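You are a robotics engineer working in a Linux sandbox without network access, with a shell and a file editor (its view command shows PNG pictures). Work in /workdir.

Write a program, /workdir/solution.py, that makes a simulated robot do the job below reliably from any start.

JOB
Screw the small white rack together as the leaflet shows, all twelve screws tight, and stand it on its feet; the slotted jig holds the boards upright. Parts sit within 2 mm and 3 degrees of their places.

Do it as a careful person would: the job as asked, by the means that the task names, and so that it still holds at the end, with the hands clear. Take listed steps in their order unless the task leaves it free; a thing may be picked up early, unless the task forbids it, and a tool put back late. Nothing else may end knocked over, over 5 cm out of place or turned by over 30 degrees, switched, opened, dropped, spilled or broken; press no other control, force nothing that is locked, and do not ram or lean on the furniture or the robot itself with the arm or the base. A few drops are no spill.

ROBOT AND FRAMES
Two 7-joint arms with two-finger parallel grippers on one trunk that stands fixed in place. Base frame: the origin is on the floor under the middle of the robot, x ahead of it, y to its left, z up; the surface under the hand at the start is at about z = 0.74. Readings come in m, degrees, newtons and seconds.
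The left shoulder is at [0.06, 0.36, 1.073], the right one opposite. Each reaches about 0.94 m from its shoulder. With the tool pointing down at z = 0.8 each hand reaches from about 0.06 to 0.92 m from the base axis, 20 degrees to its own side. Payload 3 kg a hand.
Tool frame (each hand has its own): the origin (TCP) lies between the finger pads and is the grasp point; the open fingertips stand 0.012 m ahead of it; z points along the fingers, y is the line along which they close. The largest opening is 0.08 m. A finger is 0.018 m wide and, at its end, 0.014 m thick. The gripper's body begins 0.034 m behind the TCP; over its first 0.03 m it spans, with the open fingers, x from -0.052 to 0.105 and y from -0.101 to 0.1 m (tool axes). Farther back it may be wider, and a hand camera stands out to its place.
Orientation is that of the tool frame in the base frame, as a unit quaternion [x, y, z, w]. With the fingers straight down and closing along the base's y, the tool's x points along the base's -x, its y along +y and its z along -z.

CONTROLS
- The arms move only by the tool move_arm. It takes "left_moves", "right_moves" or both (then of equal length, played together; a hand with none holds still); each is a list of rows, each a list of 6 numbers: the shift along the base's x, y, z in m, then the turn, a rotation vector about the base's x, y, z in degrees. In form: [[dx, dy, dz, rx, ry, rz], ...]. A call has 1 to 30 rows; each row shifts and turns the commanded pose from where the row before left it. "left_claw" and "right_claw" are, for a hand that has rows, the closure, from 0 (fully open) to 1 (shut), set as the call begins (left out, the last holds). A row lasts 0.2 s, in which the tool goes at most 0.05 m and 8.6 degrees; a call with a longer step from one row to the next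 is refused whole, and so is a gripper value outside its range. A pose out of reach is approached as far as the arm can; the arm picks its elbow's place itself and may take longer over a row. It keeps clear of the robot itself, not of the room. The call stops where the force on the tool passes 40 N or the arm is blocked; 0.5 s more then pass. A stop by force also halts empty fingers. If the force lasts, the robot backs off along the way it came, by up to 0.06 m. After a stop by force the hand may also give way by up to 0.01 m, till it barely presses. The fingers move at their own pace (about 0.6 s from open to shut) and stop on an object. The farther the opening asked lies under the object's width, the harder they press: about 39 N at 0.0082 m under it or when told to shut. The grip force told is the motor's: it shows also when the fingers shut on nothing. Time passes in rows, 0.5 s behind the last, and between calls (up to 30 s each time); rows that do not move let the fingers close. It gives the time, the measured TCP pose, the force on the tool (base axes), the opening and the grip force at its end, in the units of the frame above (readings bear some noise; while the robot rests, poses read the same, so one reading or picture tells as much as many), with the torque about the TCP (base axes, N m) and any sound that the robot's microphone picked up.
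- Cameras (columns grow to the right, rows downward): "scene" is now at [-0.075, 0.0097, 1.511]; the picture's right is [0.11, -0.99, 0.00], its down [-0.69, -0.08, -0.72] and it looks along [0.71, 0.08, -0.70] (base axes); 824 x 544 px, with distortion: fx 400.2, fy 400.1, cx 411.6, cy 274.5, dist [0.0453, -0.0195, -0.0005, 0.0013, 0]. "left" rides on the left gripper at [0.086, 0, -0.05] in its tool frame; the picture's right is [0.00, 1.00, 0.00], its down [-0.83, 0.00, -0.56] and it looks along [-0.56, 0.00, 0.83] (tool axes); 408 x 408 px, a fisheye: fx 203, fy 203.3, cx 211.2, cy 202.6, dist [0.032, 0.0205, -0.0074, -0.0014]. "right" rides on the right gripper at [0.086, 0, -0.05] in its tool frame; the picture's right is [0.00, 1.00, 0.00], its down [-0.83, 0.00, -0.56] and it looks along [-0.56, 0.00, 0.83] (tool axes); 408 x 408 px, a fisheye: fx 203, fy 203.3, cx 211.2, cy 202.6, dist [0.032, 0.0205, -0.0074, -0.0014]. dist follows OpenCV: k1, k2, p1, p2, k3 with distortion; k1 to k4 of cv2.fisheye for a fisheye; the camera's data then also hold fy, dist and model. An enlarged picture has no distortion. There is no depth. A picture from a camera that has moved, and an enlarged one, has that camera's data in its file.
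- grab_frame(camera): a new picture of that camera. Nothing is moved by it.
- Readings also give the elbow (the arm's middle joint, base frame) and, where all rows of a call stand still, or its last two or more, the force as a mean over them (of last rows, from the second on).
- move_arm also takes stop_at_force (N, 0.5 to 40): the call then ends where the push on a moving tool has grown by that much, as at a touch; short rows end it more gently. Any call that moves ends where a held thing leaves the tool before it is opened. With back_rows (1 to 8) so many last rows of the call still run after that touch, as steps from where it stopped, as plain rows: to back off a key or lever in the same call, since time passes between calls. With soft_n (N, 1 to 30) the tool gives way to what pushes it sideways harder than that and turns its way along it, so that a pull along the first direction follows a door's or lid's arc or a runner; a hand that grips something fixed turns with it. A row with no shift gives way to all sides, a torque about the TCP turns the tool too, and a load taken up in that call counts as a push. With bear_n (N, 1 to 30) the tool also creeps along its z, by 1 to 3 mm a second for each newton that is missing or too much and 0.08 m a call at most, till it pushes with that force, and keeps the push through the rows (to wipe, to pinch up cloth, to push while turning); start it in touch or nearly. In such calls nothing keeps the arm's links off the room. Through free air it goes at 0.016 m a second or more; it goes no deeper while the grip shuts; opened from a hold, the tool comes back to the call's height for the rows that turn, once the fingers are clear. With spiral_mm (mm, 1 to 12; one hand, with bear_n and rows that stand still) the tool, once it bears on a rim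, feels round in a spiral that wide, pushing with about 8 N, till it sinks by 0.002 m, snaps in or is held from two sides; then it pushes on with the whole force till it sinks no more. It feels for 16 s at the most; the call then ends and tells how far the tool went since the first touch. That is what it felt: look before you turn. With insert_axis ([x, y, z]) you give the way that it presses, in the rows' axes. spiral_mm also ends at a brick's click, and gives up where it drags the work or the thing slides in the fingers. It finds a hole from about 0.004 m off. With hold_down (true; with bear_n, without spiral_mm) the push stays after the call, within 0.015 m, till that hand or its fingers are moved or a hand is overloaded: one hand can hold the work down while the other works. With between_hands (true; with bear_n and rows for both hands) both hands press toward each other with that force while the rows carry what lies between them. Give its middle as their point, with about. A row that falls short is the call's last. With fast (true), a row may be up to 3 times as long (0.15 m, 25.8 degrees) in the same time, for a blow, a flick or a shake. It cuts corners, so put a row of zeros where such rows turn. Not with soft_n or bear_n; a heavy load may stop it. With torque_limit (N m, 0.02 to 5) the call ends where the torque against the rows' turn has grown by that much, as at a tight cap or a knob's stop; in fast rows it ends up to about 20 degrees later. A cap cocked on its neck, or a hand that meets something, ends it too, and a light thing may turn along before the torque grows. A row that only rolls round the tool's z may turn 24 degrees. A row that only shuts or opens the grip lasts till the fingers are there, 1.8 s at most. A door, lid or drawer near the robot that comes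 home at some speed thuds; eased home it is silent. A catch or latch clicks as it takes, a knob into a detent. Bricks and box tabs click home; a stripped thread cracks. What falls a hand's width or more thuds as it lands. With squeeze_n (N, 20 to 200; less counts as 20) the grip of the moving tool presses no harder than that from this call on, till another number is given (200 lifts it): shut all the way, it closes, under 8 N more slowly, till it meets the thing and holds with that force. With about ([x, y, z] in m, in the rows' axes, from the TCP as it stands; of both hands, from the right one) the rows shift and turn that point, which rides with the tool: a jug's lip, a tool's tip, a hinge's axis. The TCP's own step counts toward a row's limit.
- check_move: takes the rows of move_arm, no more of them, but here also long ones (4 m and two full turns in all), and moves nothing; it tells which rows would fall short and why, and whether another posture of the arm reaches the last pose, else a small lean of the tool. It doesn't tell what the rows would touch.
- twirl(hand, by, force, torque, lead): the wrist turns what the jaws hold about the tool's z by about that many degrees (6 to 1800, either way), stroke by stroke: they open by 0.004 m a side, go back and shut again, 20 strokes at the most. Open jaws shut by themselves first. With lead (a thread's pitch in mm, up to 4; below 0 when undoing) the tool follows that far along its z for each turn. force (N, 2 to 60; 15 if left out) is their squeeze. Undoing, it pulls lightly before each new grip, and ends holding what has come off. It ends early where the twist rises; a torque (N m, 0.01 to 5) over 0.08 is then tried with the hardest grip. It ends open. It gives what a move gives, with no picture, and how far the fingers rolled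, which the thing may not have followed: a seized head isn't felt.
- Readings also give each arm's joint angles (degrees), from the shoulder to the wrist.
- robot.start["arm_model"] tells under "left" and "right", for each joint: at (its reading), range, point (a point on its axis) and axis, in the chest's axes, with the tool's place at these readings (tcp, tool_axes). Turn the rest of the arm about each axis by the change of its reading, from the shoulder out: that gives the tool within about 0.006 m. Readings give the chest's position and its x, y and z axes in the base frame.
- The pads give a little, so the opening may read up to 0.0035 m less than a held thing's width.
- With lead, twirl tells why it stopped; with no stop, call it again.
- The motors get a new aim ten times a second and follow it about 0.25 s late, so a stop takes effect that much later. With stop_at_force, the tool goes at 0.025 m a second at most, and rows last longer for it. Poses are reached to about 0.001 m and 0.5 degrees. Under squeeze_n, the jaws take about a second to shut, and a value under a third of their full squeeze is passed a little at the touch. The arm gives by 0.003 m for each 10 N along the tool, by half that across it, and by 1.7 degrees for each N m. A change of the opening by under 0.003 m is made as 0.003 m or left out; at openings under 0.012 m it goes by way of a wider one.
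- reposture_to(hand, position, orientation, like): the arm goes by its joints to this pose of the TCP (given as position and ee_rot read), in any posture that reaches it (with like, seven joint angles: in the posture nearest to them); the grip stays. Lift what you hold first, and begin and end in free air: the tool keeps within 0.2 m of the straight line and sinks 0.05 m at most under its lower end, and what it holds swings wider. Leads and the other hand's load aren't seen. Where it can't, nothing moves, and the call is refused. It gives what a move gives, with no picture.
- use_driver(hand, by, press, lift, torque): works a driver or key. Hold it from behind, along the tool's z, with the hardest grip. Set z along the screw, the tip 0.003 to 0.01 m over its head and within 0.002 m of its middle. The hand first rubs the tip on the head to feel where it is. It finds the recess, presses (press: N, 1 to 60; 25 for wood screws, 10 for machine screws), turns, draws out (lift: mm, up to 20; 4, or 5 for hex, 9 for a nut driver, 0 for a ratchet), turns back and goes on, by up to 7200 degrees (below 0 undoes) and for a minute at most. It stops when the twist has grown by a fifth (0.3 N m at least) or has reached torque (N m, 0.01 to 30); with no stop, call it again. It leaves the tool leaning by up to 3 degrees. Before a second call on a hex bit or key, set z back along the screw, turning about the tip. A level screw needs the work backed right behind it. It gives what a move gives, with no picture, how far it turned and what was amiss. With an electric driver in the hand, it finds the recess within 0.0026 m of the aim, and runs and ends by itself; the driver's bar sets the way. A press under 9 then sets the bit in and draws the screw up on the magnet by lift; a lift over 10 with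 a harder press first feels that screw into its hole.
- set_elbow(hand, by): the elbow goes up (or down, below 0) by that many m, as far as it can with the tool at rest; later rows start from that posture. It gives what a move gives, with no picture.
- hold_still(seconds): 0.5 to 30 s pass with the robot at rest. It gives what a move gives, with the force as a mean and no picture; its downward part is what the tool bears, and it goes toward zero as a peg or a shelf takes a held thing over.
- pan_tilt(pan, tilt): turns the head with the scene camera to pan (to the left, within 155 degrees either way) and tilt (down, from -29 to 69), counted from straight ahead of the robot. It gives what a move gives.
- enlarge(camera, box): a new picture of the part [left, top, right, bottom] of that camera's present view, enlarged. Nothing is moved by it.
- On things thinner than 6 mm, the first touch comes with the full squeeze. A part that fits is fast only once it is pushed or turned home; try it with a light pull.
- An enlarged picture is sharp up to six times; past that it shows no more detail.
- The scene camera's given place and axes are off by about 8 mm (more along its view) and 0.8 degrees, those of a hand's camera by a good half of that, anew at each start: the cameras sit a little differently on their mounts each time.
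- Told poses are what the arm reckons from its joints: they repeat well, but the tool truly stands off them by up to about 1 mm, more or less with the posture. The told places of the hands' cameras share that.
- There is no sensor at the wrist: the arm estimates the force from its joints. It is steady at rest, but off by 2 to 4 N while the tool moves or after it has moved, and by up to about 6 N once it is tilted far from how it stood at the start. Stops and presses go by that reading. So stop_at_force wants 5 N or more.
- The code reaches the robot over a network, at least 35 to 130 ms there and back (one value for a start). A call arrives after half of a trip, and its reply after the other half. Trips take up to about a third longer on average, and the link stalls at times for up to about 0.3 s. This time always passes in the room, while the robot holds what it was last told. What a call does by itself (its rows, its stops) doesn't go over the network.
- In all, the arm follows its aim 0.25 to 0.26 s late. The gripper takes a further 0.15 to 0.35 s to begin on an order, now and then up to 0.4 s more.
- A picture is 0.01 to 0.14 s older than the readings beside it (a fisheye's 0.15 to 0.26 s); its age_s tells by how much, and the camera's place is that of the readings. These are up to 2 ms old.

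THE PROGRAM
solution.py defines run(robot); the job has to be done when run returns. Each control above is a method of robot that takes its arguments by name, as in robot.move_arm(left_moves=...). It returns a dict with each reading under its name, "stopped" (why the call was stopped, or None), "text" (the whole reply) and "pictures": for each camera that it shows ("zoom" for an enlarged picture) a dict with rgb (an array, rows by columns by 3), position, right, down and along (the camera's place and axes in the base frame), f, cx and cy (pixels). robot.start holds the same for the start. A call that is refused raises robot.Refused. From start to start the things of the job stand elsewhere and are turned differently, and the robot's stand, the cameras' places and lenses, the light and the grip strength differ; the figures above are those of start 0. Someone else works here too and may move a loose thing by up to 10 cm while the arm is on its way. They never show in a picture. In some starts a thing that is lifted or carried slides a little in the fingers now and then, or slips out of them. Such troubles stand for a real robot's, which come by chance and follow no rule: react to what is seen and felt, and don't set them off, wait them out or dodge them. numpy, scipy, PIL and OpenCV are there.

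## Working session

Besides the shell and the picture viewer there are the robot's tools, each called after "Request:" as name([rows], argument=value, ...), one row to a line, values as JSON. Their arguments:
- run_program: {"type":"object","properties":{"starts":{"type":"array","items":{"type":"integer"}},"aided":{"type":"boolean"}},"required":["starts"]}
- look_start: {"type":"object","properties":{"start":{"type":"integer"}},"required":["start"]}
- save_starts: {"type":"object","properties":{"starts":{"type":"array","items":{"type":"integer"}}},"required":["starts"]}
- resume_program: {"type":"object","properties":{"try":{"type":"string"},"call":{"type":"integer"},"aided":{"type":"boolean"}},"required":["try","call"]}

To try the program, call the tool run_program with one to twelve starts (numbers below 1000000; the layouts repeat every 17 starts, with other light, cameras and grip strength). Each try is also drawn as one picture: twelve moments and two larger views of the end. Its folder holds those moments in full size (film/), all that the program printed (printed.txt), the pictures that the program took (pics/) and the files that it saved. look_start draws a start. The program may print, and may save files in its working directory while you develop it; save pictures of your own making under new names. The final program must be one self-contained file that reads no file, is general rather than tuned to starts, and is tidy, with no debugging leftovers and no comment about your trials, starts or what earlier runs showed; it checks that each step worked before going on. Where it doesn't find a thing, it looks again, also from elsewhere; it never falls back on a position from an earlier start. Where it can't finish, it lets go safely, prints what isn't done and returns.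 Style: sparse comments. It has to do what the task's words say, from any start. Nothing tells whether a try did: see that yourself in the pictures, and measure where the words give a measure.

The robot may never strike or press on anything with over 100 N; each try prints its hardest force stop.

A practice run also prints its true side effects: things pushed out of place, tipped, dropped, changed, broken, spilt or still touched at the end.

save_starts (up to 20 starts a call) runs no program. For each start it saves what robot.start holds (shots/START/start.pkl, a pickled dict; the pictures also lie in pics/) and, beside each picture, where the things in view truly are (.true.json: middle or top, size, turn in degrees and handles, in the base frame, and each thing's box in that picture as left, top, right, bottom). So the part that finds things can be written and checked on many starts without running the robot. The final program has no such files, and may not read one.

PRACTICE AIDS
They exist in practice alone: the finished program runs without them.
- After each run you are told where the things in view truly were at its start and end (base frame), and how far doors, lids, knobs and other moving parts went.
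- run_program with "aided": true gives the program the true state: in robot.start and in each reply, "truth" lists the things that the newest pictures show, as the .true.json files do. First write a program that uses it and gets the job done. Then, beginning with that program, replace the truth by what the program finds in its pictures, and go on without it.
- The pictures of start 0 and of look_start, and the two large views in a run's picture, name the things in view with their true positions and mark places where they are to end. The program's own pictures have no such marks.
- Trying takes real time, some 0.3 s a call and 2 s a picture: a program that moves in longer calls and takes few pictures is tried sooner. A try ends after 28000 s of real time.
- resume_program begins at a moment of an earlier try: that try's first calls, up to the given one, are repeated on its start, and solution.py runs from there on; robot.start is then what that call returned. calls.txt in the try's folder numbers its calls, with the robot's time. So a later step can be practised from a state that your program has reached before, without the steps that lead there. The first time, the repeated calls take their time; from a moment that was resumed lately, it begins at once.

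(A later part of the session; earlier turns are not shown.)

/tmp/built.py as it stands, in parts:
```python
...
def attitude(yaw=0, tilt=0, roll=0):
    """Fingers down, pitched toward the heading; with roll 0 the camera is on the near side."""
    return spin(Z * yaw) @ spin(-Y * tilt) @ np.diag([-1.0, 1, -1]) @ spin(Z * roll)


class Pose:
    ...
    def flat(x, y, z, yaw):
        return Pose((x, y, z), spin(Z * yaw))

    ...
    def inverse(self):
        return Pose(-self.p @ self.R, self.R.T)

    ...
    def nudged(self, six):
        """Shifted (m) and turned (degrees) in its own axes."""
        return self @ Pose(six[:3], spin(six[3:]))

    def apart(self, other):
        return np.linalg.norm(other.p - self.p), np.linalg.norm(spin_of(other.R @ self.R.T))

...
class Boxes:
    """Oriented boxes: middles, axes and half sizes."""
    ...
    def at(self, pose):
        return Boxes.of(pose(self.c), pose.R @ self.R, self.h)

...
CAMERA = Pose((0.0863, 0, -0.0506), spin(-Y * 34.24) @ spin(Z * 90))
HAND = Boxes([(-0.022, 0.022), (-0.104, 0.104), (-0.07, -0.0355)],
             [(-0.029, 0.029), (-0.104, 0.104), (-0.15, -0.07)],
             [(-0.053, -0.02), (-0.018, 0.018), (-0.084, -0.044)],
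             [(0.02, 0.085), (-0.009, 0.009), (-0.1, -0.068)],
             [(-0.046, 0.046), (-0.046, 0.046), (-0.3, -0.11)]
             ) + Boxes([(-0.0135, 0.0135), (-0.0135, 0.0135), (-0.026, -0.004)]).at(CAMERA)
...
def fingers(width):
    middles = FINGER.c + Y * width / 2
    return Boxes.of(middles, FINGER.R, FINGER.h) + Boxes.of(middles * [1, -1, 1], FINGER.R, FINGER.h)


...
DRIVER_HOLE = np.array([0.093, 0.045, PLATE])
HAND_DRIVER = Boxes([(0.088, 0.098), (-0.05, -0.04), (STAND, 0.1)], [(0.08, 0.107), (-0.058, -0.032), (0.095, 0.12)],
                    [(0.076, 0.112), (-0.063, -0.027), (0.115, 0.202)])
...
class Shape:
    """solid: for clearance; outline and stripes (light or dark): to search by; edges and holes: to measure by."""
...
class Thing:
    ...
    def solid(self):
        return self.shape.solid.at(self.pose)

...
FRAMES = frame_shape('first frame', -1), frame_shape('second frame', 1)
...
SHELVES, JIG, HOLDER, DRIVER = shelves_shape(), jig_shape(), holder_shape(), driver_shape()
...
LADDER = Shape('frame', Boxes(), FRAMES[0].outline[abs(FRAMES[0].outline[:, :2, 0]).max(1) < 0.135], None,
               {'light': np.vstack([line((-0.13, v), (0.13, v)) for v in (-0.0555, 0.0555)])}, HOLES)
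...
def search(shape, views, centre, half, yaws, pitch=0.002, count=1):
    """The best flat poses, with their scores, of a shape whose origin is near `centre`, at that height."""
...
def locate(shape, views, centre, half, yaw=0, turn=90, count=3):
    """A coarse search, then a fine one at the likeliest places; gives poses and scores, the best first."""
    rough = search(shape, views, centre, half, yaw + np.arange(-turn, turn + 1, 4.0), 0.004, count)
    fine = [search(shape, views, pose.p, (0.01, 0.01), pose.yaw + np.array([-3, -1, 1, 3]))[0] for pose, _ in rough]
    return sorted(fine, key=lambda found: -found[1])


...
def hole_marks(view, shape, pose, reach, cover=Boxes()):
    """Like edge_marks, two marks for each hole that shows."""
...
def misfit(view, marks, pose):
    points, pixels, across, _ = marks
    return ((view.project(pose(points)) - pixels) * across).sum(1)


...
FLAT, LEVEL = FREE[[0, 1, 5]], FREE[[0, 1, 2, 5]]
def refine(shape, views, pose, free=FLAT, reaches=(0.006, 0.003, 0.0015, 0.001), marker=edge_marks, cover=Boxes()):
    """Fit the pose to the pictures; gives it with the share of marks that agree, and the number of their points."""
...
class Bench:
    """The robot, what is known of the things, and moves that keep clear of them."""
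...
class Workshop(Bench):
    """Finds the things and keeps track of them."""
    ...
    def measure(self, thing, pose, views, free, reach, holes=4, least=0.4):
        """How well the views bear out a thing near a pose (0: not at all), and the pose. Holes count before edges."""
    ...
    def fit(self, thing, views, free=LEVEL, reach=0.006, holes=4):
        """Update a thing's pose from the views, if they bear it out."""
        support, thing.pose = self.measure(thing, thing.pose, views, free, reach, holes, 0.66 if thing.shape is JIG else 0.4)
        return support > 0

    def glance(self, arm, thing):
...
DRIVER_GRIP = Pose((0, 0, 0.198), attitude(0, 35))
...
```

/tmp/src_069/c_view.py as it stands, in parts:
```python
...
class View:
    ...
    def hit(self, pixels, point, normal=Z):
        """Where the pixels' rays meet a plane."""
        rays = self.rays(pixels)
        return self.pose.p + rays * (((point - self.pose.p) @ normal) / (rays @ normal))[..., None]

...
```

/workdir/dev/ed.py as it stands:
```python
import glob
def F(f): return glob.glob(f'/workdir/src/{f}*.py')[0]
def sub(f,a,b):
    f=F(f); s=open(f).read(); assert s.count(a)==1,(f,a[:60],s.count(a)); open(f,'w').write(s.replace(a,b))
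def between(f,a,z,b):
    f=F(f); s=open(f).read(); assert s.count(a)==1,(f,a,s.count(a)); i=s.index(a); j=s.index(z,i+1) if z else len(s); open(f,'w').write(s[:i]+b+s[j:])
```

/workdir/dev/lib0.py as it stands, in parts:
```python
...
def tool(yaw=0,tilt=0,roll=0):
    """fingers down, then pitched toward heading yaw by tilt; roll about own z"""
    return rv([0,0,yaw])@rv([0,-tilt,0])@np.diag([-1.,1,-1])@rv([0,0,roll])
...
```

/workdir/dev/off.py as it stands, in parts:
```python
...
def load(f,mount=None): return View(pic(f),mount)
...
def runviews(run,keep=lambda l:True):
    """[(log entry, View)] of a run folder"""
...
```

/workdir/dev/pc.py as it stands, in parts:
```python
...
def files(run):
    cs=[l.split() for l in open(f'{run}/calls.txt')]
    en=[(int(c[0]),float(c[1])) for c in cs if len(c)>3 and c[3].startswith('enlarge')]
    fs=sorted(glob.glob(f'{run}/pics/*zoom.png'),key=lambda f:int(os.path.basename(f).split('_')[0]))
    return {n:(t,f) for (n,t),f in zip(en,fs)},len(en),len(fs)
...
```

```bash
cd /workdir && cat src/k_rack.py
```

```text
# ---------------------------------------------------------------- turning the rack

RACK_GRIP = Pose((0.026 - BOARD_WIDTH / 2, 0, -0.124), attitude(0, 90, 180))
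UNDERSIDE = Pose((0, 0, -THICK - BOARD_LENGTH), spin(X * 180))
FOOT = 0.135


class Builder(Driller):
    """Turns the rack over and stands it up."""

    rack = None

    def take_rack(self, frames):
        """Grip the middle board by its near edge. The rack has the axes of its upper frame."""
        arm, top = self.left, self.frame
        if self.rack in self.things:
            arm.move(width=0.04)
            arm.back_off(-X * 0.1, step=0.015)
            top.pose = self.rack.pose
            self.things = [thing for thing in self.things if thing is not self.rack] + [self.shelves, *frames]
        self.park(self.right)
        self.sight(arm, top, FROM_ABOVE, FLAT, OPEN)
        self.shelves.pose = top.pose - Z * THICK
        if not self.jig_free:
            self.jig.pose = Pose.flat(*top.pose.p[:2], self.jig.pose.p[2], top.pose.yaw - 90)
        boards = SHELVES.solid.at(Pose(-Z * THICK))
        solid = boards + top.shape.solid
        if len(frames) > 1:
            frames[0].pose = top.pose @ UNDERSIDE @ Pose(Z * THICK)
            solid += frames[0].solid.at(top.pose.inverse())
        self.rack = rack = Thing(Shape('rack', solid, edges=boards.edges()), top.pose)

        def grip():
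            return facing(rack.pose @ Pose(R=spin(Z * 90)), 0) @ RACK_GRIP

        self.travel(arm, grip() - X * 0.1, rest=2)
        view = arm.look(rack.pose(boards.corners()))
        cover = self.others(self.shelves, *frames) + arm.hand(view.tool)
        seen, share, _ = refine(rack.shape, [view], rack.pose, cover=cover)
        self.note('rack', share, (seen.p - rack.pose.p) * 1e3, seen.yaw - rack.pose.yaw)
        if share < 0.3 or seen.apart(rack.pose)[0] > 0.006:
            raise Trouble('the rack is not where it was')
        arm.move(grip() - X * 0.045, width=0.05)
        arm.move(grip(), step=0.005, stop_at_force=12)
        arm.take(rack, THICK)
        self.things = [thing for thing in self.things if thing not in (self.shelves, *frames)] + [rack]

    def return_jig(self):
        """Push the jig home by the rack that stands in it, and lift the rack out."""
        arm, jig, home = self.left, self.jig, self.jig_home
        if not self.jig_free:
            in_hand = jig.pose.inverse() @ arm.aim
            for short in (0.005, 0.015, 0.025, 0.035):
                goal = Pose(home.p - X * short, jig.pose.R)
                way = arm.aim.toward(goal @ in_hand, 0.02, 8)
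                if self.room(arm, way + [way[-1] + Z * 0.05], Boxes(), start=arm.joints) > 0:
                    break
            try:
                arm.move(way[-1], step=0.008)
            finally:
                jig.pose = arm.told @ in_hand.inverse()
            self.note('pushed', jig.pose.p - home.p, arm.force)
            arm.move(arm.aim - X * 0.001, arm.aim + Z * (SLOT_DEPTH + 0.02), step=0.005)
            self.note('lifted', arm.force, arm.reading('wrist_torque'))
            self.jig_free = True

    def turn_rack(self, goal, way):
        """Roll the held rack about the fingers, the given way round, set it down at the goal and let go."""
        arm, rack = self.left, self.rack
        tool = arm.carrying(goal)
        above = tool.at_height(self.table + 0.205)
        left = wrap(spin_of(tool.R @ arm.aim.R.T)[0] - 100 * way) + 100 * way
        arm.move(arm.aim + Z * 0.02, step=0.008)
        arm.move(above.turned(spin(-X * left)), step=0.015)
        self.note('above', arm.force, arm.reading('wrist_torque'))
        arm.move(above.turned(spin(-X * left / 2)), above, turn=5)
        self.note('turned', arm.force, arm.reading('wrist_torque'), arm.joints)
        arm.move(tool + Z * 0.012, step=0.012)
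        arm.move(tool - Z * 0.002, step=0.002, feel=True, stop_at_force=16)
        self.note('down', (arm.told.p - tool.p) * 1e3, arm.force)
        if arm.told.p[2] > tool.p[2] + 0.008:
            arm.back_off(Z * 0.02, step=0.008)
            raise Trouble('the rack does not come down on the table')
        arm.release(0.04)
        arm.back_off(-X * 0.1, step=0.015)
        rack.pose = goal

    def flip_rack(self):
        """Lay the rack on its first frame, with the boards' free ends up."""
        first, arm = self.frames[0], self.left
        if not arm.held:
            self.take_rack([first])
        rack = self.rack
        self.return_jig()
        x, y, _ = self.work_place.p
        self.turn_rack(Pose((x - 0.005, y + 0.02, self.table), spin(X * 180) @ spin(Z * 90)), 1)
        first.pose, self.shelves.pose = rack.pose, rack.pose @ UNDERSIDE
        self.things = [thing for thing in self.things if thing is not rack] + [first, self.shelves]

    def stand_rack(self):
        if not self.left.held:
            self.take_rack(self.frames)
        x, y, _ = self.work_place.p
        self.turn_rack(Pose((x + 0.005, y + 0.1, self.table + FOOT), spin(-X * 90) @ spin(-Z * 90)), -1)

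    def check_rack(self):
        rack = self.rack
        self.clear_view()
        shape = Shape('rack', rack.shape.solid, edges=rack.shape.solid.edges())
        view = self.scene(rack.corners())
        share = max(refine(shape, [view], rack.pose + [x, y, 0], FREE, (0.006, 0.003, 0.002))[1]
                    for x, y in itertools.product((-0.008, 0, 0.008), repeat=2))
        self.note('standing', share)
        if share < 0.45:
            raise Trouble('the rack is not seen on its feet')

    def let_go(self, arm):
        """Put down what the hand holds and take it away."""
        if arm.held is self.driver:
            with contextlib.suppress(Trouble):
                self.return_driver()
        if arm.held:
            arm.move(arm.aim - Z * (arm.held.corners(0.005)[:, 2].max() - self.table), step=0.005, feel=True, stop_at_force=12)
            arm.release(min(arm.width + 0.02, OPEN))
            arm.back_off(-arm.aim.R[:, 2] * 0.06, step=0.015)
        self.park(arm)

    def steps(self):
        """The job's steps, each with the number of tries that it gets."""
        return [('find the parts', self.calibrate_cameras, 2),
                ('find the parts', self.take_stock, 3),
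                ('clear the work place', self.clear_work_place, 4),
                ('clear the work place', self.gather_screws, 20),
                ('fetch the jig', self.fetch_jig, 4),
                ('lay out the screws', self.gather_screws, 20),
                ('stand the boards in the jig', self.stand_boards, 1),
                ('lay the first frame on them', lambda: self.lay_frame(self.frames[0]), 4),
                ('screw it down', self.screw_frame, 1),
                ('turn the rack over and put the jig back', self.flip_rack, 4),
                ('lay the second frame on the boards', lambda: self.lay_frame(self.frames[1]), 4),
                ('screw that down', self.screw_frame, 1),
                ('stand the rack on its feet', self.stand_rack, 4),
                ('put the screw holder back', self.return_holder, 2),
                ('see that the rack stands', self.check_rack, 2)]


def run(robot):
    builder = Builder(robot)
    steps = builder.steps()
    for number, (_, step, tries) in enumerate(steps):
        try:
            builder.persist(step, tries=tries)
        except Exception as trouble:
            for arm in (builder.right, builder.left):
                    builder.let_go(arm)
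            print(f'Stopped: {trouble}. Not done:', '; '.join(dict.fromkeys(name for name, *_ in steps[number:])))
            return
    print('The rack is screwed together and stands on its feet.')
```

```bash
cd /workdir && cat src/h_parts.py; python3 - <<'E'
import sys; sys.path.insert(0,'dev'); from pc import files
F,_,_=files('runs/069_start160')
print([(n,round(F[n][0])) for n in F if 824<F[n][0]<900])
print([(n,round(F[n][0])) for n in F if 1220<F[n][0]<1420])
E
```

```text
# ---------------------------------------------------------------- frames, jig and boards

def frame_grips():
    """Tool poses on a lying frame with the width they meet, the best first."""
    places = [(0, 0, 90, 0.016), (0.04, 0.0555, 0, THICK), (0.04, -0.0555, 0, THICK)]
    for (u, v, yaw, width), tilt, side, roll in itertools.product(places, (10, 25, 35), (0, 180), (0, 180)):
        R = attitude(yaw + side, tilt, roll)
        yield Pose((u, v, reach_down(R) - 0.0105), R), width


BOARD_GRIP = Pose((-0.01, 0, BOARD_WIDTH / 2 - 0.013), attitude(0, 10))
UPRIGHT = spin(Y * 90) @ spin(X * 180)
CORNER = np.array([BOARD_LENGTH / 2, 0, BOARD_WIDTH / 2])
BOARD_SIDES = Shape('board', BOARD.solid, edges=BOARD.edges[BOARD.edges[:, :2, 0].max(1) > 0])
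DOWN = dict(insert_axis=[0, 0, -1], feel=True)


def slot_offset(view, rim, pitch=0.0001):
    """How far to the side of its expected place on the rim a slot shows."""
    tones = view.plan(grid(rim, (0.0025, 0.015), pitch)).mean(axis=(1, 2))
    steps = np.gradient(cv2.GaussianBlur(tones[None], (0, 0), 2.5)[0])
    width = round(SLOT_RIM / pitch)
    match = np.sqrt(np.maximum(-steps[:-width], 0) * np.maximum(steps[width:], 0))
    return (match.argmax() - (len(match) - 1) / 2) * pitch if match.max() > 0.015 else 0.0


def board_slide(view, board, pitch=0.0002):
    """How far along a held board its bare upper end shows from its expected place; 0 where that is unclear."""
    tones = view.plan(grid(board @ Pose(CORNER * [-1, 0, 1] + X * 0.015), (0.035, 0.004), pitch)).mean(0)
    steps = np.convolve(tones[:, 0] - tones[:, 2], np.repeat([-0.1, 0.1], 10), 'valid')[:-55]
    steps *= [np.ptp(tones[k + 15:k + 75].mean(1)) < 0.25 for k in range(len(steps))]
    return (steps.argmax() + 9.5) * pitch - 0.02 if steps.max() > 0.12 else 0.0


class Joiner(Workshop):
    """Handles the frames, the jig and the boards."""

    def choose(self, arm, thing, grips, goals):
        """A grip that serves both where the thing is and at one of the goals."""
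        boxes = self.others(thing)
        for sway, (grip, width), goal in itertools.product((0.035, 0.015, 0), grips, goals):
            if all(self.room(arm, [pose @ grip + Z * 0.04, pose @ grip], boxes, width + 0.014, sway=sway) > 0.001
                   for pose in (thing.pose, goal)):
                return grip, width, goal
        raise Trouble(f'no grip on the {thing.shape.name} is within reach')

    def grasp(self, arm, thing, grip, width, hover=0.04, free=LEVEL):
        """Hover over the grip, look once more, go down and shut the fingers."""
        self.travel(arm, thing.pose @ grip + Z * hover, width=width + 0.014, rest=2)
        before = thing.pose
        if not self.fit(thing, self.glance(arm, thing), free) or before.apart(thing.pose)[0] > 0.01:
            raise Trouble(f'the {thing.shape.name} is not where it was')
        goal = thing.pose @ grip
        arm.move(goal + Z * 0.014, step=0.02)
        arm.move(goal, step=0.005, stop_at_force=12)
        arm.take(thing, width)

    def set_down(self, arm, goal, width, hover=0.03):
        tool = arm.carrying(goal)
        self.travel(arm, tool + Z * hover)
        arm.move(tool + Z * 0.008, step=0.015)
        arm.move(tool - Z * 0.002, step=0.003, feel=True, stop_at_force=8)
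        arm.release(width)
        arm.back_off(Z * 0.04)

    def inspect_frame(self, frame):
        """Measure a frame and see which way its round corner lies."""
        self.sight(self.left, frame, FROM_ABOVE, FREE)
        self.take_stance(self.left, frame.pose.p - X * 0.12 * abs(frame.pose.R[0, 0]), FROM_ABOVE)
        ends = [self.left.look(frame.pose(rectangle((u - 0.05, u + 0.05), (-0.08, 0.08))[:, 0])) for u in (-0.145, 0.145)]
        frame.shape, frame.pose = identify_frame(ends, frame.pose)

    def clear_work_place(self):
        """Lay the first frame on the second."""
        arm, (first, second) = self.left, self.frames
        if not arm.held:
            for frame in (second, first):
                self.inspect_frame(frame)
            if first.shape is second.shape:
                raise Trouble('the frames do not look like a pair')
            goals = [second.pose @ Pose((0.02, 0, THICK), spin(Z * turn)) @ Pose(-X * 0.02) for turn in (0, 180)]
            grip, width, self.pile = self.choose(arm, first, frame_grips(), goals)
            self.grasp(arm, first, grip, width)
        arm.move(arm.aim + Z * 0.03, step=0.015)
        self.set_down(arm, self.pile, arm.width + 0.014)
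        self.park(arm)

    def drag(self, arm, first, *poses):
        """Press the open fingertips on a thing's top at the first pose, and drag it through the others."""
        self.travel(arm, first + Z * 0.025, OPEN)
        arm.raise_elbow()
        arm.move(first + Z * 0.004, step=0.008)
        arm.move(rest=5, bear_n=26, **DOWN)
        for pose in poses:
            arm.move(pose, step=0.008, turn=1.5, bear_n=26, **DOWN)
        arm.back_off(Z * 0.04)

    def drag_jig(self, goal):
        arm, jig = self.left, self.jig
        for tilt, back, yaw in ((15, 0.01, 0), (22, 0.01, 0), (30, 0.01, 0), (30, 0.025, -15), (38, 0.035, -20)):
            R = attitude(yaw, tilt)
            first, last = (pose @ Pose((-back, 0, reach_down(R)), R) for pose in (jig.pose, goal))
            if self.room(arm, [first + Z * 0.025, first, *first.toward(last, 0.03, 5)], self.others(jig), OPEN) > 0.002:
                return self.drag(arm, first, last)
        raise Trouble('the jig is out of reach')

    def fetch_jig(self):
        jig, goal = self.jig, self.work_place
        for attempt in range(7):
            self.sight(self.left, jig, FROM_ABOVE, FLAT, OPEN, moved=self.jig_home is not None)
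            self.jig_home = self.jig_home or jig.pose
            distance, angle = jig.pose.apart(goal)
            if distance < 0.01 + 0.002 * attempt and angle < 4 + attempt:
                return self.park(self.left)
            # The arm gives and the fingers slip, so the hand goes a little farther than the jig is to.
            beyond = -np.sign(jig.pose.yaw) * min(abs(jig.pose.yaw), 2 + attempt)
            self.drag_jig(goal.turned(spin(Z * beyond)) + unit(goal.p - jig.pose.p) * 0.006)
            jig.pose = goal
        raise Trouble('the jig does not slide')

    def in_slot(self, slot):
        return self.jig.pose @ Pose((0, slot * PITCH, BOARD_LENGTH / 2 - SLOT_DEPTH), UPRIGHT)

    def entering(self, slot, ahead, depth, lean=0):
        """The tool pose with the held board's near corner so far from its place in the slot's mouth."""
        seat, axes = self.in_slot(slot), self.jig.pose.R
        return self.left.carrying(Pose.holding(CORNER, seat(CORNER) + axes @ [ahead, 0, SLOT_DEPTH - depth],
                                               spin(-axes[:, 1] * lean) @ seat.R))

    def check_board(self, turns):
        """Measure how the board sits in the fingers, in which it may have turned; gives the view of its lower end."""
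        arm, board = self.left, self.left.held
        views = [arm.look(board.pose(Boxes([span, (-0.012, 0.012), (0.04, 0.055)]).corners()))
                 for span in ((-0.09, -0.03), (0.03, 0.09))]
        tool = views[0].tool
        cover = self.others(board) + arm.hand(tool, load=False)
        free = np.vstack([FREE[[1, 2, 5]], np.r_[np.cross(arm.grip.inverse().p, Y) * np.radians(0.5), Y * 0.5]])
        pose, *_ = max((refine(BOARD_SIDES, views, tool @ Pose(R=spin(Y * turn)) @ arm.grip, free, cover=cover)
                        for turn in turns), key=lambda fit: fit[2])
        pose, share, _ = refine(BOARD_SIDES, views, pose @ Pose(X * board_slide(views[0], pose)), free, cover=cover)
        self.note('board in hand', round(share, 2), (tool @ arm.grip).local(pose.p) * 1e3, spin_of((tool @ arm.grip).R.T @ pose.R))
        if share > 0.4:
            board.pose, arm.grip = pose, tool.inverse() @ pose
        return views[1]

    def lead_in(self, slot, aside):
        """Put the board's near corner in, swing the board upright along the slot's end and push; tells whether it is in."""
        arm, jig = self.left, self.jig
        view = self.check_board((0, 7, -7))
        window = jig.pose.local(view.hit(view.project(arm.held.pose(CORNER)), jig.pose.p))[0] - 0.0035
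        offset = slot_offset(view, jig.pose @ Pose((window, slot * PITCH, 0)))
        self.note('slot', offset * 1e3, window)
        jig.pose += jig.pose.R[:, 1] * offset
        corner, before, start = arm.grip(CORNER), arm.grip, self.entering(slot, 0.006, -0.005, 8)
        arm.settle(start + jig.pose.R[:, 1] * aside, corner, 3)
        trim = start.inverse() @ arm.aim
        for path, step, force in (([(0.006, 0.007, 8)], 0.002, 8), ([(-0.001, 0.007, 8), (-0.002, 0.007, 0)], 0.002, 10),
                                  ([(-0.001, 0.015, 0), (0, SLOT_DEPTH + 0.006, 0)], 0.003, 10)):
            if arm.move(*(self.entering(slot, *place) @ trim for place in path), step=step, turn=1.2, about=corner,
                        feel=True, stop_at_force=force):
                break

        def short():
            return arm.told.p[2] - self.entering(slot, 0, SLOT_DEPTH).p[2]

        self.note('short', short() * 1e3, path, arm.force, arm.reading('wrist_torque'))
        if SLOT_DEPTH / 2 > short() > 0.004:
            arm.move(rest=5, bear_n=18, **DOWN)
        self.check_board((0, 7, -7, 15, -15))
        self.note('turned', before.apart(arm.grip), short() * 1e3)
        if short() < 0.007 and before.apart(arm.grip)[1] < 4:
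            return True
        arm.back_off(Z * max(SLOT_DEPTH + 0.01 - short(), 0.01), step=0.005)
        return False

    def insert_board(self, board, slot):
        arm = self.left
        if arm.held:
            self.travel(arm, arm.aim + [-0.05, 0.15, 0.15])
            self.sight(self.right, self.jig, FROM_ABOVE, FLAT)
            self.park(self.right)
        else:
            self.sight(arm, self.jig, FROM_ABOVE, FLAT, OPEN)
            self.sight(arm, board, FROM_ABOVE, FLAT)
            self.grasp(arm, board, BOARD_GRIP, THICK, free=FLAT)
            arm.move(arm.aim + Z * 0.045, step=0.015)
        for aside in (0, 0, -0.0012, 0.0012):
            self.travel(arm, self.entering(slot, 0.006, -0.02, 8), margin=0.004)
            arm.move(self.entering(slot, 0.006, -0.01, 8), step=0.004, rest=2, feel=True, stop_at_force=10)
            if self.lead_in(slot, aside):
                break
        else:
            raise Trouble('the board does not go into its slot')
        arm.release(0.034)
        arm.back_off(self.jig.pose.R @ [-0.05, 0, 0.01], step=0.02)
        board.pose = self.in_slot(slot)

    def stand_boards(self):
        for board, slot in zip(self.boards, (-1, 0, 1)):
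            self.persist(self.insert_board, board, slot)
        self.shelves = Thing(SHELVES, self.jig.pose @ Pose.flat(0, 0, BOARD_LENGTH - SLOT_DEPTH, 90))
        self.things = [thing for thing in self.things if thing not in self.boards] + [self.shelves]

    def find_holes(self, thing):
        """Where the six holes of the standing boards or of a frame on them are, seen from close above."""
        views = self.sight(self.left, thing, FROM_CLOSE, FLAT, OPEN)
        places = thing.pose(HOLES)
        for k, place in enumerate(places):
            pixel = find_hole(views[k // 2], Pose(place), thing.shape.radius, 0.002)
            if pixel is not None:
                places[k] = views[k // 2].hit(pixel, place)
        self.note('holes at', (thing.pose.local(places) - HOLES)[:, :2].ravel() * 1e3)
        return places

    def lay_frame(self, frame):
        """Lay the frame on the boards with its holes over their pilot holes."""
        arm, shelves = self.left, self.shelves
        if arm.held:
            self.set_down(arm, self.pile, arm.width + 0.014)
        if frame.pose.p[2] < shelves.pose.p[2]:
            self.pilots, self.pile = self.find_holes(shelves), None
        aim = goal = shelves.pose + Z * THICK
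        grip, width, _ = self.choose(arm, frame, frame_grips(), [goal])
        self.sight(arm, frame, FROM_ABOVE, FREE)
        self.pile, errors = self.pile or frame.pose, []
        for allowed in (0.0011, 0.0011, 0.0013, 0.0016, 0.002):
            self.grasp(arm, frame, grip, width, free=FREE)
            if frame.pose.p[2] > shelves.pose.p[2]:
                arm.move(arm.aim + Z * 0.004, step=0.004, rest=2)
            else:
                arm.move(arm.aim + Z * 0.03, step=0.015)
                self.travel(arm, arm.carrying(aim) + Z * 0.02, rest=2)
            self.check_grip(arm)
            arm.move(arm.carrying(aim) + Z * 0.003, step=0.008, rest=2)
            arm.settle(arm.carrying(aim) + Z * 0.003, arm.grip.p, 3)
            arm.move(arm.aim - Z * 0.003, step=0.002, rest=1)
            arm.release(width + 0.012)
            arm.back_off(Z * 0.03, step=0.01)
            frame.pose = goal
            self.misses = (self.pilots - self.find_holes(frame)) * [1, 1, 0]
            miss = np.linalg.norm((goal(HOLES) - frame.pose(HOLES))[:, :2], axis=1).max()
            self.note('misses', round(miss * 1e3, 1), self.misses[:, :2].ravel() * 1e3)
            if miss < allowed:
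                self.frame, self.loose, self.tight = frame, [], []
                return
            # The arm's small errors depend on its posture and come again, so the next aim makes up for them.
            errors.append([*(frame.pose.p - aim.p)[:2], wrap(frame.pose.yaw - aim.yaw)])
            x, y, turn = np.median(errors, 0)
            aim = goal.turned(spin(-Z * turn)) - np.array([x, y, 0])
        raise Trouble('the frame does not come to lie over the pilot holes')
[(679, 844), (680, 844), (681, 844), (682, 844), (684, 847), (685, 847), (686, 847), (687, 847), (689, 850), (690, 850), (691, 850), (692, 850), (694, 855), (695, 855), (696, 855), (697, 855), (699, 857), (700, 857), (701, 857), (702, 858), (704, 861), (705, 861), (706, 861), (707, 861)]
[(954, 1225), (955, 1225), (959, 1232), (960, 1232), (961, 1233), (965, 1239), (982, 1281), (983, 1281), (984, 1281), (986, 1283), (987, 1283), (988, 1284), (990, 1285), (991, 1285), (992, 1286), (998, 1293), (999, 1293), (1000, 1293), (1002, 1296), (1003, 1296), (1004, 1296), (1006, 1298), (1007, 1298), (1008, 1298), (1014, 1307), (1015, 1308), (1016, 1308), (1018, 1310), (1020, 1311), (1025, 1318), (1026, 1318), (1027, 1318), (1030, 1327), (1032, 1330), (1043, 1346), (1046, 1349), (1048, 1351), (1060, 1370), (1061, 1370), (1062, 1370), (1064, 1371), (1071, 1385), (1073, 1387), (1084, 1402), (1087, 1409), (1089, 1411)]
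```

```bash
cd /workdir && ls runs/*/log.pkl | tail -30 | tr '\n' ' '; cat dev/rec.py; nproc; ls runs/057_* -d | head -3; ls $(ls -d runs/*/log.pkl | tail -5 | head -1 | xargs dirname)
```

```text
runs/055_start101/log.pkl runs/055_start102/log.pkl runs/055_start103/log.pkl runs/055_start92/log.pkl runs/055_start93/log.pkl runs/055_start94/log.pkl runs/055_start95/log.pkl runs/055_start96/log.pkl runs/055_start97/log.pkl runs/055_start98/log.pkl runs/055_start99/log.pkl runs/056_start94/log.pkl runs/058_start104/log.pkl runs/058_start105/log.pkl runs/058_start106/log.pkl runs/058_start107/log.pkl runs/058_start108/log.pkl runs/058_start109/log.pkl runs/058_start110/log.pkl runs/058_start111/log.pkl runs/058_start112/log.pkl runs/058_start113/log.pkl runs/058_start114/log.pkl runs/058_start94/log.pkl runs/060_start126/log.pkl runs/061_start125/log.pkl runs/063_start114/log.pkl runs/064_start114/log.pkl runs/065_start114/log.pkl runs/066_start114/log.pkl 
import pickle,time,io,sys,types,base64,zlib,traceback
np.set_printoptions(precision=4,suppress=True,linewidth=170)
class Recorder:
    """dev only: keeps pictures, with tags, and truth"""
    def __init__(s,robot,n=0): s.r=robot; s.start=robot.start; s.Refused=robot.Refused; s.log=[]; s.tag=''; s.truth=[]; s.n=n; s.job=None
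    def __getattr__(s,name):
        def f(**k):
            s.n+=1
            r=getattr(s.r,name)(**k)
            if 'truth' in r: s.truth=r['truth']
            s.last=r
            if 'left_position' in r and s.job is not None:
                with open('moves.txt','a') as f: print(s.n,name,*[f'{a[0]} {np.round(r[a+"_position"],4).tolist()} q {r[a+"_joint angles"]} F {r[a+"_ft_force"]} w {r[a+"_grip_width"]}' for a in('left','right') if a+'_moves' in k or k.get('hand')==a],str(r.get('stopped') or '')[:110],r.get('sound') or '',file=f)
            if name=='enlarge' and s.job is not None:
                j=s.job; s.log.append(dict(tag=s.tag,cam=k['camera'],n=s.n,truth=r.get('truth'),t=j.state['t'],
                    mount=(j.scene_fix if k['camera']=='scene' else getattr(j,k['camera']).mount).__dict__,
                    things=[(t.shape.name,t.pose.p,t.pose.R) for t in j.things],width={a.side:a.width for a in(j.left,j.right)}))
            return r
        return f
def _named():
    d={k:v for k,v in globals().items() if isinstance(v,(type,Shape)) and not k.startswith('_') and (isinstance(v,Shape) or v.__module__==Pose.__module__)}
    d.update({'FRAMES0':FRAMES[0],'FRAMES1':FRAMES[1]}); return d
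class _P(pickle.Pickler):
    def persistent_id(s,o):
        if isinstance(o,Recorder): return 'rec'
        return s.ids.get(id(o))
def checkpoint(job,name):
    f=io.BytesIO(); p=_P(f,2); p.ids={id(v):k for k,v in _named().items()}
    state,lens=job.state,job.lens
    job.state={k:v for k,v in state.items() if k!='pictures'}
    job.lens={c:{k:(v.shape if k=='rgb' else v) for k,v in l.items()} for c,l in lens.items()}
    p.dump((job.robot.n,job)); job.state,job.lens=state,lens
    open(f'ck_{name}.pkl','wb').write(f.getvalue()); job.note('CK',name); savelog(job)
def savelog(job): pickle.dump(job.robot.log,open('log.pkl','wb'))
def restore(robot,data):
    rec=Recorder(robot); d=_named()
    class U(pickle.Unpickler):
        def persistent_load(s,k): return rec if k=='rec' else d[k]
    rec.n,job=U(io.BytesIO(data)).load(); rec.job=job; job.__dict__.setdefault('holder_home',None)
    for l in job.lens.values(): l['rgb']=np.zeros(l['rgb'],np.uint8)
    return job
def fresh(robot,cls):
    rec=Recorder(robot); rec.job=cls(rec); return rec.job
def tru(job,word):
    for t in job.robot.truth:
        if word in t['name'] and 'size' in t: print('   T',t['name'],t['centre'],t['yaw'],t['tilt'])
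def guarded(job,f):
    try: f()
    except Exception: traceback.print_exc(limit=-4,file=sys.stdout)
    savelog(job)
def trn(job,word,near,r=0.03):
    for t in job.robot.truth:
        if word in t['name'] and 'size' in t and np.linalg.norm(np.array(t['centre'])-near)<r: print('   T',t['name'],t['centre'],'tilt',t['tilt'])
def _note(self,*words):
    with open('notes.txt','a') as f: print(f'{self.state["t"]:6.1f} #{self.robot.n}',*words,file=f)
Bench.note=_note
2
calls.txt
film
film.png
log.pkl
moves.txt
notes.txt
pics
printed.txt
solution.pyls: cannot access 'runs/057_*': No such file or directory
```

```bash
cd /workdir && cat runs/058_start1*/notes.txt runs/055_*/notes.txt | grep "edges holder" | awk '{print ($5>400?"scan":"one"), int($6*20)/20}' | sort | uniq -c; cat runs/058_start1*/notes.txt runs/055_*/notes.txt | grep "holes holder" | awk '{print $5}' | sort -n | uniq -c; grep -c "slide" runs/058_start1*/notes.txt runs/055_*/notes.txt | tr '\n' ' '; grep -h -A2 " slide " runs/058_start1*/notes.txt runs/055_*/notes.txt | cut -c1-130 | head -40; grep -h "edges holder" runs/058_start104/notes.txt | cut -c1-100
```

```text
      1 one 0.05
      1 one 0.1
      1 one 0.25
      1 one 0.35
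     16 one 0.6
     31 one 0.65
     32 one 0.7
     48 one 0.75
     80 one 0.8
     49 one 0.85
      5 one 0.9
      1 scan 0.45
     14 scan 0.5
     41 scan 0.55
     49 scan 0.6
     30 scan 0.65
      6 scan 0.7
     56 0
     19 1
     11 2
     36 3
    143 4
    141 12
runs/058_start104/notes.txt:0 runs/058_start105/notes.txt:0 runs/058_start106/notes.txt:0 runs/058_start107/notes.txt:1 runs/058_start108/notes.txt:0 runs/058_start109/notes.txt:0 runs/058_start110/notes.txt:1 runs/058_start111/notes.txt:0 runs/058_start112/notes.txt:0 runs/058_start113/notes.txt:0 runs/058_start114/notes.txt:0 runs/055_start100/notes.txt:0 runs/055_start101/notes.txt:0 runs/055_start102/notes.txt:0 runs/055_start103/notes.txt:0 runs/055_start92/notes.txt:0 runs/055_start93/notes.txt:0 runs/055_start94/notes.txt:0 runs/055_start95/notes.txt:0 runs/055_start96/notes.txt:0 runs/055_start97/notes.txt:0 runs/055_start98/notes.txt:0 runs/055_start99/notes.txt:0 1766.8 #1264 slide [[0.002, -0.032, -0.0], [0.0, -0.004, -0.0]] -0.016 0 8
1796.7 #1297 edges holder 548 0.57 [ 0.7859 -0.252   0.7397] [0.   0.   0.94]
1796.7 #1297 holes holder 12 0.93 [ 0.7861 -0.2515  0.7393] [0.   0.   0.81]
--
1508.4 #1080 slide [[0.0, -0.032, -0.0], [0.0, -0.004, -0.0]] -0.016 0 8
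1515.7 #1082 elbow [ 16.4  38.6 -10.9 108.2  13.   26.2  -3.4] [ 16.4  38.6 -10.9 108.3  13.   26.2  -3.4] [  5.6466  37.7342  -0.
1528.4 #1090 elbow [ 16.1  37.3 -10.9 109.   12.5  26.5  -3.5] [ 16.1  37.3 -10.9 109.   12.5  26.5  -3.5] [  5.0372  36.5644   0.
 142.5 #126 edges holder 557 0.66 [ 0.7792 -0.2007  0.7393] [0.   0.   0.01]
 399.3 #238 edges holder 215 0.84 [ 0.779  -0.1998  0.7392] [ 0.   0.  -0.2]
 442.2 #263 edges holder 210 0.82 [ 0.7792 -0.2     0.7392] [ 0.    0.   -0.21]
 471.4 #298 edges holder 502 0.69 [ 0.7791 -0.2002  0.7395] [ 0.    0.   -0.14]
1020.2 #635 edges holder 220 0.86 [ 0.7795 -0.1999  0.7393] [ 0.    0.   -0.15]
1258.4 #803 edges holder 206 0.8 [ 0.7795 -0.1999  0.7393] [ 0.    0.   -0.19]
1290.1 #813 edges holder 213 0.83 [ 0.7774 -0.2018  0.7393] [ 0.    0.   -0.86]
1634.5 #1031 edges holder 214 0.83 [ 0.7778 -0.2025  0.7393] [ 0.    0.   -0.81]
1665.7 #1049 edges holder 209 0.81 [ 0.7775 -0.2021  0.7393] [ 0.    0.   -0.84]
1700.3 #1087 edges holder 591 0.67 [ 0.7779 -0.2019  0.7394] [ 0.    0.   -0.88]
1800.9 #1136 edges holder 219 0.86 [ 0.7744 -0.2012  0.7393] [ 0.    0.   -1.46]
2027.0 #1294 edges holder 221 0.86 [ 0.7739 -0.2007  0.7393] [ 0.    0.   -1.45]
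2041.3 #1304 edges holder 201 0.79 [ 0.7737 -0.2011  0.7393] [ 0.    0.   -1.47]
```

```bash
cd /workdir && cat > /tmp/t3.py <<'E'
exec(open('/workdir/dev/off.py').read())
import re
run=sys.argv[1]
ns=[(int(re.search(r'#(\d+)',l).group(1)),int(l.split()[4])) for l in open(f'{run}/notes.txt') if 'edges holder' in l]
V=runviews(run,lambda l:l['cam']=='right' and any(n-(24 if c>400 else 0)<=l['n']<=n for n,c in ns))
for n,c in ns[-6:-1]:
    lv=[(l,v) for l,v in V if n-(24 if c>400 else 0)<=l['n']<=n]
    views=[v for _,v in lv]; l=lv[-1][0]
    T={t[0]:Pose(t[1],t[2]) for t in l['things']}; H=T['holder']
    out=[]
    for axis in (Y,X):
      row=[]
      for d in (0,0.012,0.02,0.03,0.045,0.055,0.07,0.09,-0.02,-0.045,-0.07):
        t0=time.time()
        P=H+axis*d
        inhand=T['driver'].apart(H@Pose(DRIVER_HOLE))[0]>0.02
        cover=DRIVER.solid.at(T['driver']+axis*d*(not inhand))+HAND_DRIVER.at(P)+(HAND+fingers(l['width']['right'])).at(views[-1].tool)
        fitted,share,count=refine(HOLDER,views,P,LEVEL if c>400 else FLAT,(0.008 if c>400 else 0.006,0.003,0.0015,0.001),cover=cover)
        row.append(f'{d*1e3:.0f}>{(fitted.p-H.p)@axis*1e3:.0f}:{share:.2f}/{count}')
      print(n,len(views),inhand,'xy'[int(axis[1])],' '.join(row),round(time.time()-t0,2))
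E
OMP_NUM_THREADS=1 python3 /tmp/t3.py runs/058_start104 & OMP_NUM_THREADS=1 python3 /tmp/t3.py runs/058_start109 > /tmp/o2; wait; cat /tmp/o2
```

```text
Traceback (most recent call last):
  File "/tmp/t3.py", line 8, in <module>
    views=[v for _,v in lv]; l=lv[-1][0]
                               ~~^^^^
IndexError: list index out of range
Traceback (most recent call last):
  File "/tmp/t3.py", line 8, in <module>
    views=[v for _,v in lv]; l=lv[-1][0]
                               ~~^^^^
IndexError: list index out of range
```

```bash
cd /workdir && for r in runs/05[58]* runs/06[0-6]*; do [ -f $r/log.pkl ] && echo -n "$r:$(ls $r/pics | wc -l) "; done; df -h /workdir | tail -1
```

```text
runs/055_start100:0 runs/055_start101:0 runs/055_start102:0 runs/055_start103:0 runs/055_start92:0 runs/055_start93:0 runs/055_start94:0 runs/055_start95:0 runs/055_start96:0 runs/055_start97:0 runs/055_start98:0 runs/055_start99:0 runs/058_start104:0 runs/058_start105:0 runs/058_start106:0 runs/058_start107:0 runs/058_start108:0 runs/058_start109:0 runs/058_start110:0 runs/058_start111:0 runs/058_start112:0 runs/058_start113:0 runs/058_start114:0 runs/058_start94:0 runs/060_start126:34 runs/061_start125:156 runs/063_start114:84 runs/064_start114:90 runs/065_start114:104 runs/066_start114:92 /dev/vda        252G  7.5G   74G  10% /ls: cannot access 'runs/055_start100/pics': No such file or directory
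ls: cannot access 'runs/055_start101/pics': No such file or directory
ls: cannot access 'runs/055_start102/pics': No such file or directory
ls: cannot access 'runs/055_start103/pics': No such file or directory
ls: cannot access 'runs/055_start92/pics': No such file or directory
ls: cannot access 'runs/055_start93/pics': No such file or directory
ls: cannot access 'runs/055_start94/pics': No such file or directory
ls: cannot access 'runs/055_start95/pics': No such file or directory
ls: cannot access 'runs/055_start96/pics': No such file or directory
ls: cannot access 'runs/055_start97/pics': No such file or directory
ls: cannot access 'runs/055_start98/pics': No such file or directory
ls: cannot access 'runs/055_start99/pics': No such file or directory
ls: cannot access 'runs/058_start104/pics': No such file or directory
ls: cannot access 'runs/058_start105/pics': No such file or directory
ls: cannot access 'runs/058_start106/pics': No such file or directory
ls: cannot access 'runs/058_start107/pics': No such file or directory
ls: cannot access 'runs/058_start108/pics': No such file or directory
ls: cannot access 'runs/058_start109/pics': No such file or directory
ls: cannot access 'runs/058_start110/pics': No such file or directory
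ls: cannot access 'runs/058_start111/pics': No such file or directory
ls: cannot access 'runs/058_start112/pics': No such file or directory
ls: cannot access 'runs/058_start113/pics': No such file or directory
ls: cannot access 'runs/058_start114/pics': No such file or directory
ls: cannot access 'runs/058_start94/pics': No such file or directory
```

```bash
cd /workdir && cat src/c_view.py | sed -n 1,45p; cat > dev/recal.py <<'E'
sys.path.insert(0,'/workdir/dev'); from pc import files
def recal(run):
    """right camera mount of a tidy run from its calibration pictures -> (F, loader)"""
    F,_,_=files(run)
    hand=[n for n in sorted(F) if F[n][0]<200 and cv2.imread(F[n][1]).shape[0]==cv2.imread(F[n][1]).shape[1]]
    scene=[n for n in sorted(F) if F[n][0]<200 and n not in hand]
    ns=[n for n in hand if scene[3]<n<scene[4]]
    first=load(F[ns[0]][1],CAMERA)
    frame=locate(LADDER,[first],np.r_[first.hit(np.array([204.,204]),np.array([0,0,.752]))],(0.11,0.11),90,90)[0][0]
    views=[load(F[n][1],CAMERA) for n in ns[1:-1]]
    seen=[(v,m) for v in views if (m:=hole_marks(v,FRAMES[0],frame,0.018))]
    units=np.array([1e-3]*3+[0.1]*3)
    def errors(change,height):
        for view,_ in seen: view.pose=view.tool@CAMERA.nudged(change[:6]*units)
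        moved=frame.nudged(change[6:]*units)
        return np.r_[np.concatenate([misfit(view,marks,moved) for view,marks in seen])*1e3,change[:6]*0.01,change[9:11]*0.05,[(moved.p[2]-height)*1e3]*8]
    fit=least_squares(errors,np.zeros(12),loss='soft_l1',f_scale=0.2,args=(0.7515,))
    mount=CAMERA.nudged(fit.x[:6]*units)
    return F,(lambda n:load(F[n][1],mount)),np.percentile(abs(fit.fun),85)
E
cat > /tmp/t3.py <<'E'
exec(open('/workdir/dev/off.py').read()); exec(open('/workdir/dev/recal.py').read())
F,L,res=recal('/workdir/runs/069_start160'); print(res)
scan=[L(n) for n in F if 1299<=n<=1322]
H=refine(HOLDER,scan,Pose.flat(0.835,-0.297,0.74,-1),LEVEL,(0.01,0.006,0.003,0.001))[0]; print(H.p,H.yaw)
for name,views,inhand in (('scan',scan,0),('past',[L(1324)],0),('held',[L(945)],1)):
    for axis in (Y,X):
      row=[]
      for d in (0,0.012,0.02,0.03,0.045,0.055,0.07,0.09,-0.012,-0.02,-0.03,-0.045,-0.07):
        t0=time.time(); P=H+axis*d; tool=views[-1].tool
        cover=DRIVER.solid.at(tool@DRIVER_GRIP.inverse() if inhand else P@Pose(DRIVER_HOLE))+HAND_DRIVER.at(P)+(HAND+fingers(0.042*inhand)).at(tool)
        fitted,share,count=refine(HOLDER,views,P,LEVEL if name=='scan' else FLAT,(0.008 if name=='scan' else 0.006,0.003,0.0015,0.001),cover=cover)
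        row.append(f'{d*1e3:.0f}>{(fitted.p-H.p)@axis*1e3:.0f}:{share:.2f}/{count}')
      print(name,'xy'[int(axis[1])],' '.join(row),round(time.time()-t0,2))
E
OMP_NUM_THREADS=1 python3 /tmp/t3.py
```

```text
# ---------------------------------------------------------------- pictures

class View:
    """An undistorted picture with its camera's pose. A hand's camera has a given place on it, and a true mount."""

    def __init__(self, picture, mount=None, given=CAMERA):
        self.rgb = np.asarray(picture['rgb'])
        self.f, self.c = picture['f'], np.array([picture['cx'], picture['cy']])
        axes = np.c_[picture['right'], picture['down'], picture['along']]
        self.pose = Pose(picture['position'], Rotation.from_matrix(axes).as_matrix())
        self.tool = self.pose @ given.inverse()
        if mount is not None:
            self.pose = self.tool @ mount
        self.log = np.log(self.rgb.astype(np.float32) + 12)

    def project(self, points):
        local = self.pose.local(points)
        return self.c + self.f * local[..., :2] / np.maximum(local[..., 2:], 1e-4)

    def rays(self, pixels):
        flat = (np.asarray(pixels, float) - self.c) / self.f
        return unit(np.concatenate([flat, np.ones_like(flat[..., :1])], -1) @ self.pose.R.T)

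    def hit(self, pixels, point, normal=Z):
        """Where the pixels' rays meet a plane."""
        rays = self.rays(pixels)
        return self.pose.p + rays * (((point - self.pose.p) @ normal) / (rays @ normal))[..., None]

    def sees(self, points, border=2):
        pixels = self.project(points)
        return ((pixels > border) & (pixels < np.array(self.rgb.shape[1::-1]) - 1 - border)).all(-1)

    def scale(self, point):
        """Pixels to the metre at a point."""
        return self.f / self.pose.local(point)[..., 2]

    def sample(self, pixels, image=None):
        pixels = np.asarray(pixels, np.float32)
        return cv2.remap(self.log if image is None else image, pixels[..., 0], pixels[..., 1], cv2.INTER_LINEAR,
                         borderMode=cv2.BORDER_REPLICATE)

    def plan(self, points):
        """The picture (log of RGB) at a grid of points, smoothed to suit the grid."""
0.5423793930760578
[ 0.8318 -0.2981  0.7364] -0.9560692560589832
scan y 0>0:0.52/612 12>8:0.36/568 20>17:0.29/480 30>31:0.27/482 45>44:0.24/437 55>54:0.23/428 70>70:0.23/440 90>89:0.23/439 -12>0:0.52/598 -20>-17:0.31/464 -30>-30:0.30/468 -45>-45:0.27/490 -70>-69:0.26/512 0.49
scan x 0>0:0.52/612 12>11:0.32/477 20>21:0.31/456 30>30:0.29/428 45>48:0.27/427 55>54:0.25/434 70>69:0.21/448 90>89:0.21/459 -12>-9:0.32/489 -20>-21:0.29/494 -30>-29:0.26/470 -45>-48:0.21/414 -70>-71:0.19/373 0.45
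past y 0>1:0.81/218 12>6:0.52/136 20>22:0.46/120 30>32:0.45/116 45>45:0.42/122 55>51:0.36/103 70>71:0.29/95 90>94:0.28/81 -12>-6:0.51/137 -20>-20:0.50/127 -30>-31:0.46/117 -45>-44:0.44/111 -70>-69:0.38/97 0.03
past x 0>1:0.81/218 12>12:0.33/90 20>20:0.30/84 30>34:0.37/106 45>48:0.24/69 55>55:0.29/86 70>70:0.26/81 90>87:0.26/82 -12>-10:0.30/77 -20>-20:0.28/73 -30>-27:0.32/79 -45>-47:0.20/39 -70>-67:0.17/32 0.03
held y 0>2:0.75/190 12>12:0.41/105 20>20:0.39/99 30>33:0.34/94 45>44:0.32/88 55>56:0.26/73 70>72:0.26/71 90>90:0.23/60 -12>-10:0.43/109 -20>-20:0.41/104 -30>-30:0.43/107 -45>-45:0.36/92 -70>-71:0.37/82 0.03
held x 0>-0:0.75/190 12>9:0.38/99 20>20:0.30/77 30>34:0.36/91 45>47:0.18/48 55>55:0.29/78 70>71:0.20/54 90>87:0.33/86 -12>-11:0.35/91 -20>-20:0.31/80 -30>-28:0.39/90 -45>-47:0.22/42 -70>-66:0.25/45 0.03
```

```bash
cd /workdir && python3 - <<'E'
exec(open('/workdir/dev/ed.py').read())
sub('g_','''        support, thing.pose = self.measure(thing, thing.pose, views, free, reach, holes, 0.66 if thing.shape is JIG else 0.4)
        return support > 0
''','''        # Shifted sideways, the holder still shows half of its edges and most of its holes, so a clear match goes first.
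        tests = [(shift / 100, 10, 0.56) for shift in sorted(range(-7, 8), key=abs) if thing.shape is HOLDER]
        for shift, *least in tests + [(0, holes, 0.66 if thing.shape is JIG else 0.4)]:
            support, pose = self.measure(thing, thing.pose @ Pose(Y * shift), views, free, reach, *least)
            if support:
                thing.pose = pose
                return True
        return False
''')
E
cat > /tmp/t4.py <<'E'
exec(open('/workdir/dev/off.py').read()); exec(open('/workdir/dev/recal.py').read())
Bench.note=lambda *a:None
class FakeArm:
    held=None
    def __init__(s,tool,width): s.told,s.w=tool,width
    def hand(s,pose,load=True): return (HAND+fingers(s.w)+(DRIVER.solid.at(DRIVER_GRIP.inverse()) if s.w else Boxes())).at(pose)
def job(P,tool,inhand):
    j=Workshop.__new__(Workshop); j.table,j.table_front=0.738,0.5; j.frames=[]; j.loose=[]
    j.left,j.right=FakeArm(Pose((0.42,0.52,1.06),attitude()),0),FakeArm(tool,0.042*inhand)
    j.holder=Thing(HOLDER,P); j.things=[j.holder,Thing(Shape('h',HAND_DRIVER),P)]+([] if inhand else [Thing(DRIVER,P@Pose(DRIVER_HOLE))]); return j
F,L,res=recal('/workdir/runs/069_start160')
scan=[L(n) for n in F if 1299<=n<=1322]
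H=refine(HOLDER,scan,Pose.flat(0.835,-0.297,0.74,-1),LEVEL,(0.01,0.006,0.003,0.001))[0]
for name,views,inhand in (('scan',scan,0),('past',[L(1324)],0),('held',[L(945)],1)):
    for axis in (Y,X):
      row=[]
      for d in ((0,0.004,-0.028,-0.055,0.045) if name=='scan' else (0,0.004,0.012,0.02,0.03,0.045,0.055,0.07,0.09,-0.012,-0.025,-0.045,-0.055)):
        j=job(H+axis*d,views[-1].tool,inhand); t0=time.time()
        ok=j.fit(j.holder,views,reach=0.008) if name=='scan' else j.fit(j.holder,views,FLAT,holes=5)
        row.append(f'{d*1e3:.0f}>'+(f'{np.linalg.norm((j.holder.pose.p-H.p)[:2])*1e3:.1f}' if ok else 'no')+(f'({time.time()-t0:.0f}s)' if name=='scan' else ''))
      print(name,'xy'[int(axis[1])],' '.join(row))
E
OMP_NUM_THREADS=1 python3 /tmp/t4.py
```

```text
scan y 0>0.3(1s) 4>0.3(1s) -28>0.3(6s) -55>0.3(13s) 45>0.3(8s)
scan x 0>0.3(1s) 4>0.3(1s) -28>no(11s) -55>44.7(13s) 45>45.3(18s)
past y 0>0.8 4>0.8 12>0.8 20>1.8 30>0.8 45>0.8 55>0.8 70>0.8 90>no -12>0.8 -25>0.7 -45>0.8 -55>0.8
past x 0>0.8 4>0.8 12>no 20>no 30>no 45>no 55>no 70>no 90>no -12>no -25>no -45>no -55>no
held y 0>1.6 4>1.6 12>1.6 20>1.6 30>1.6 45>1.6 55>1.6 70>1.6 90>no -12>1.6 -25>1.6 -45>1.6 -55>1.6
held x 0>1.6 4>1.6 12>no 20>no 30>no 45>no 55>no 70>no 90>no -12>no -25>no -45>no -55>no
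```

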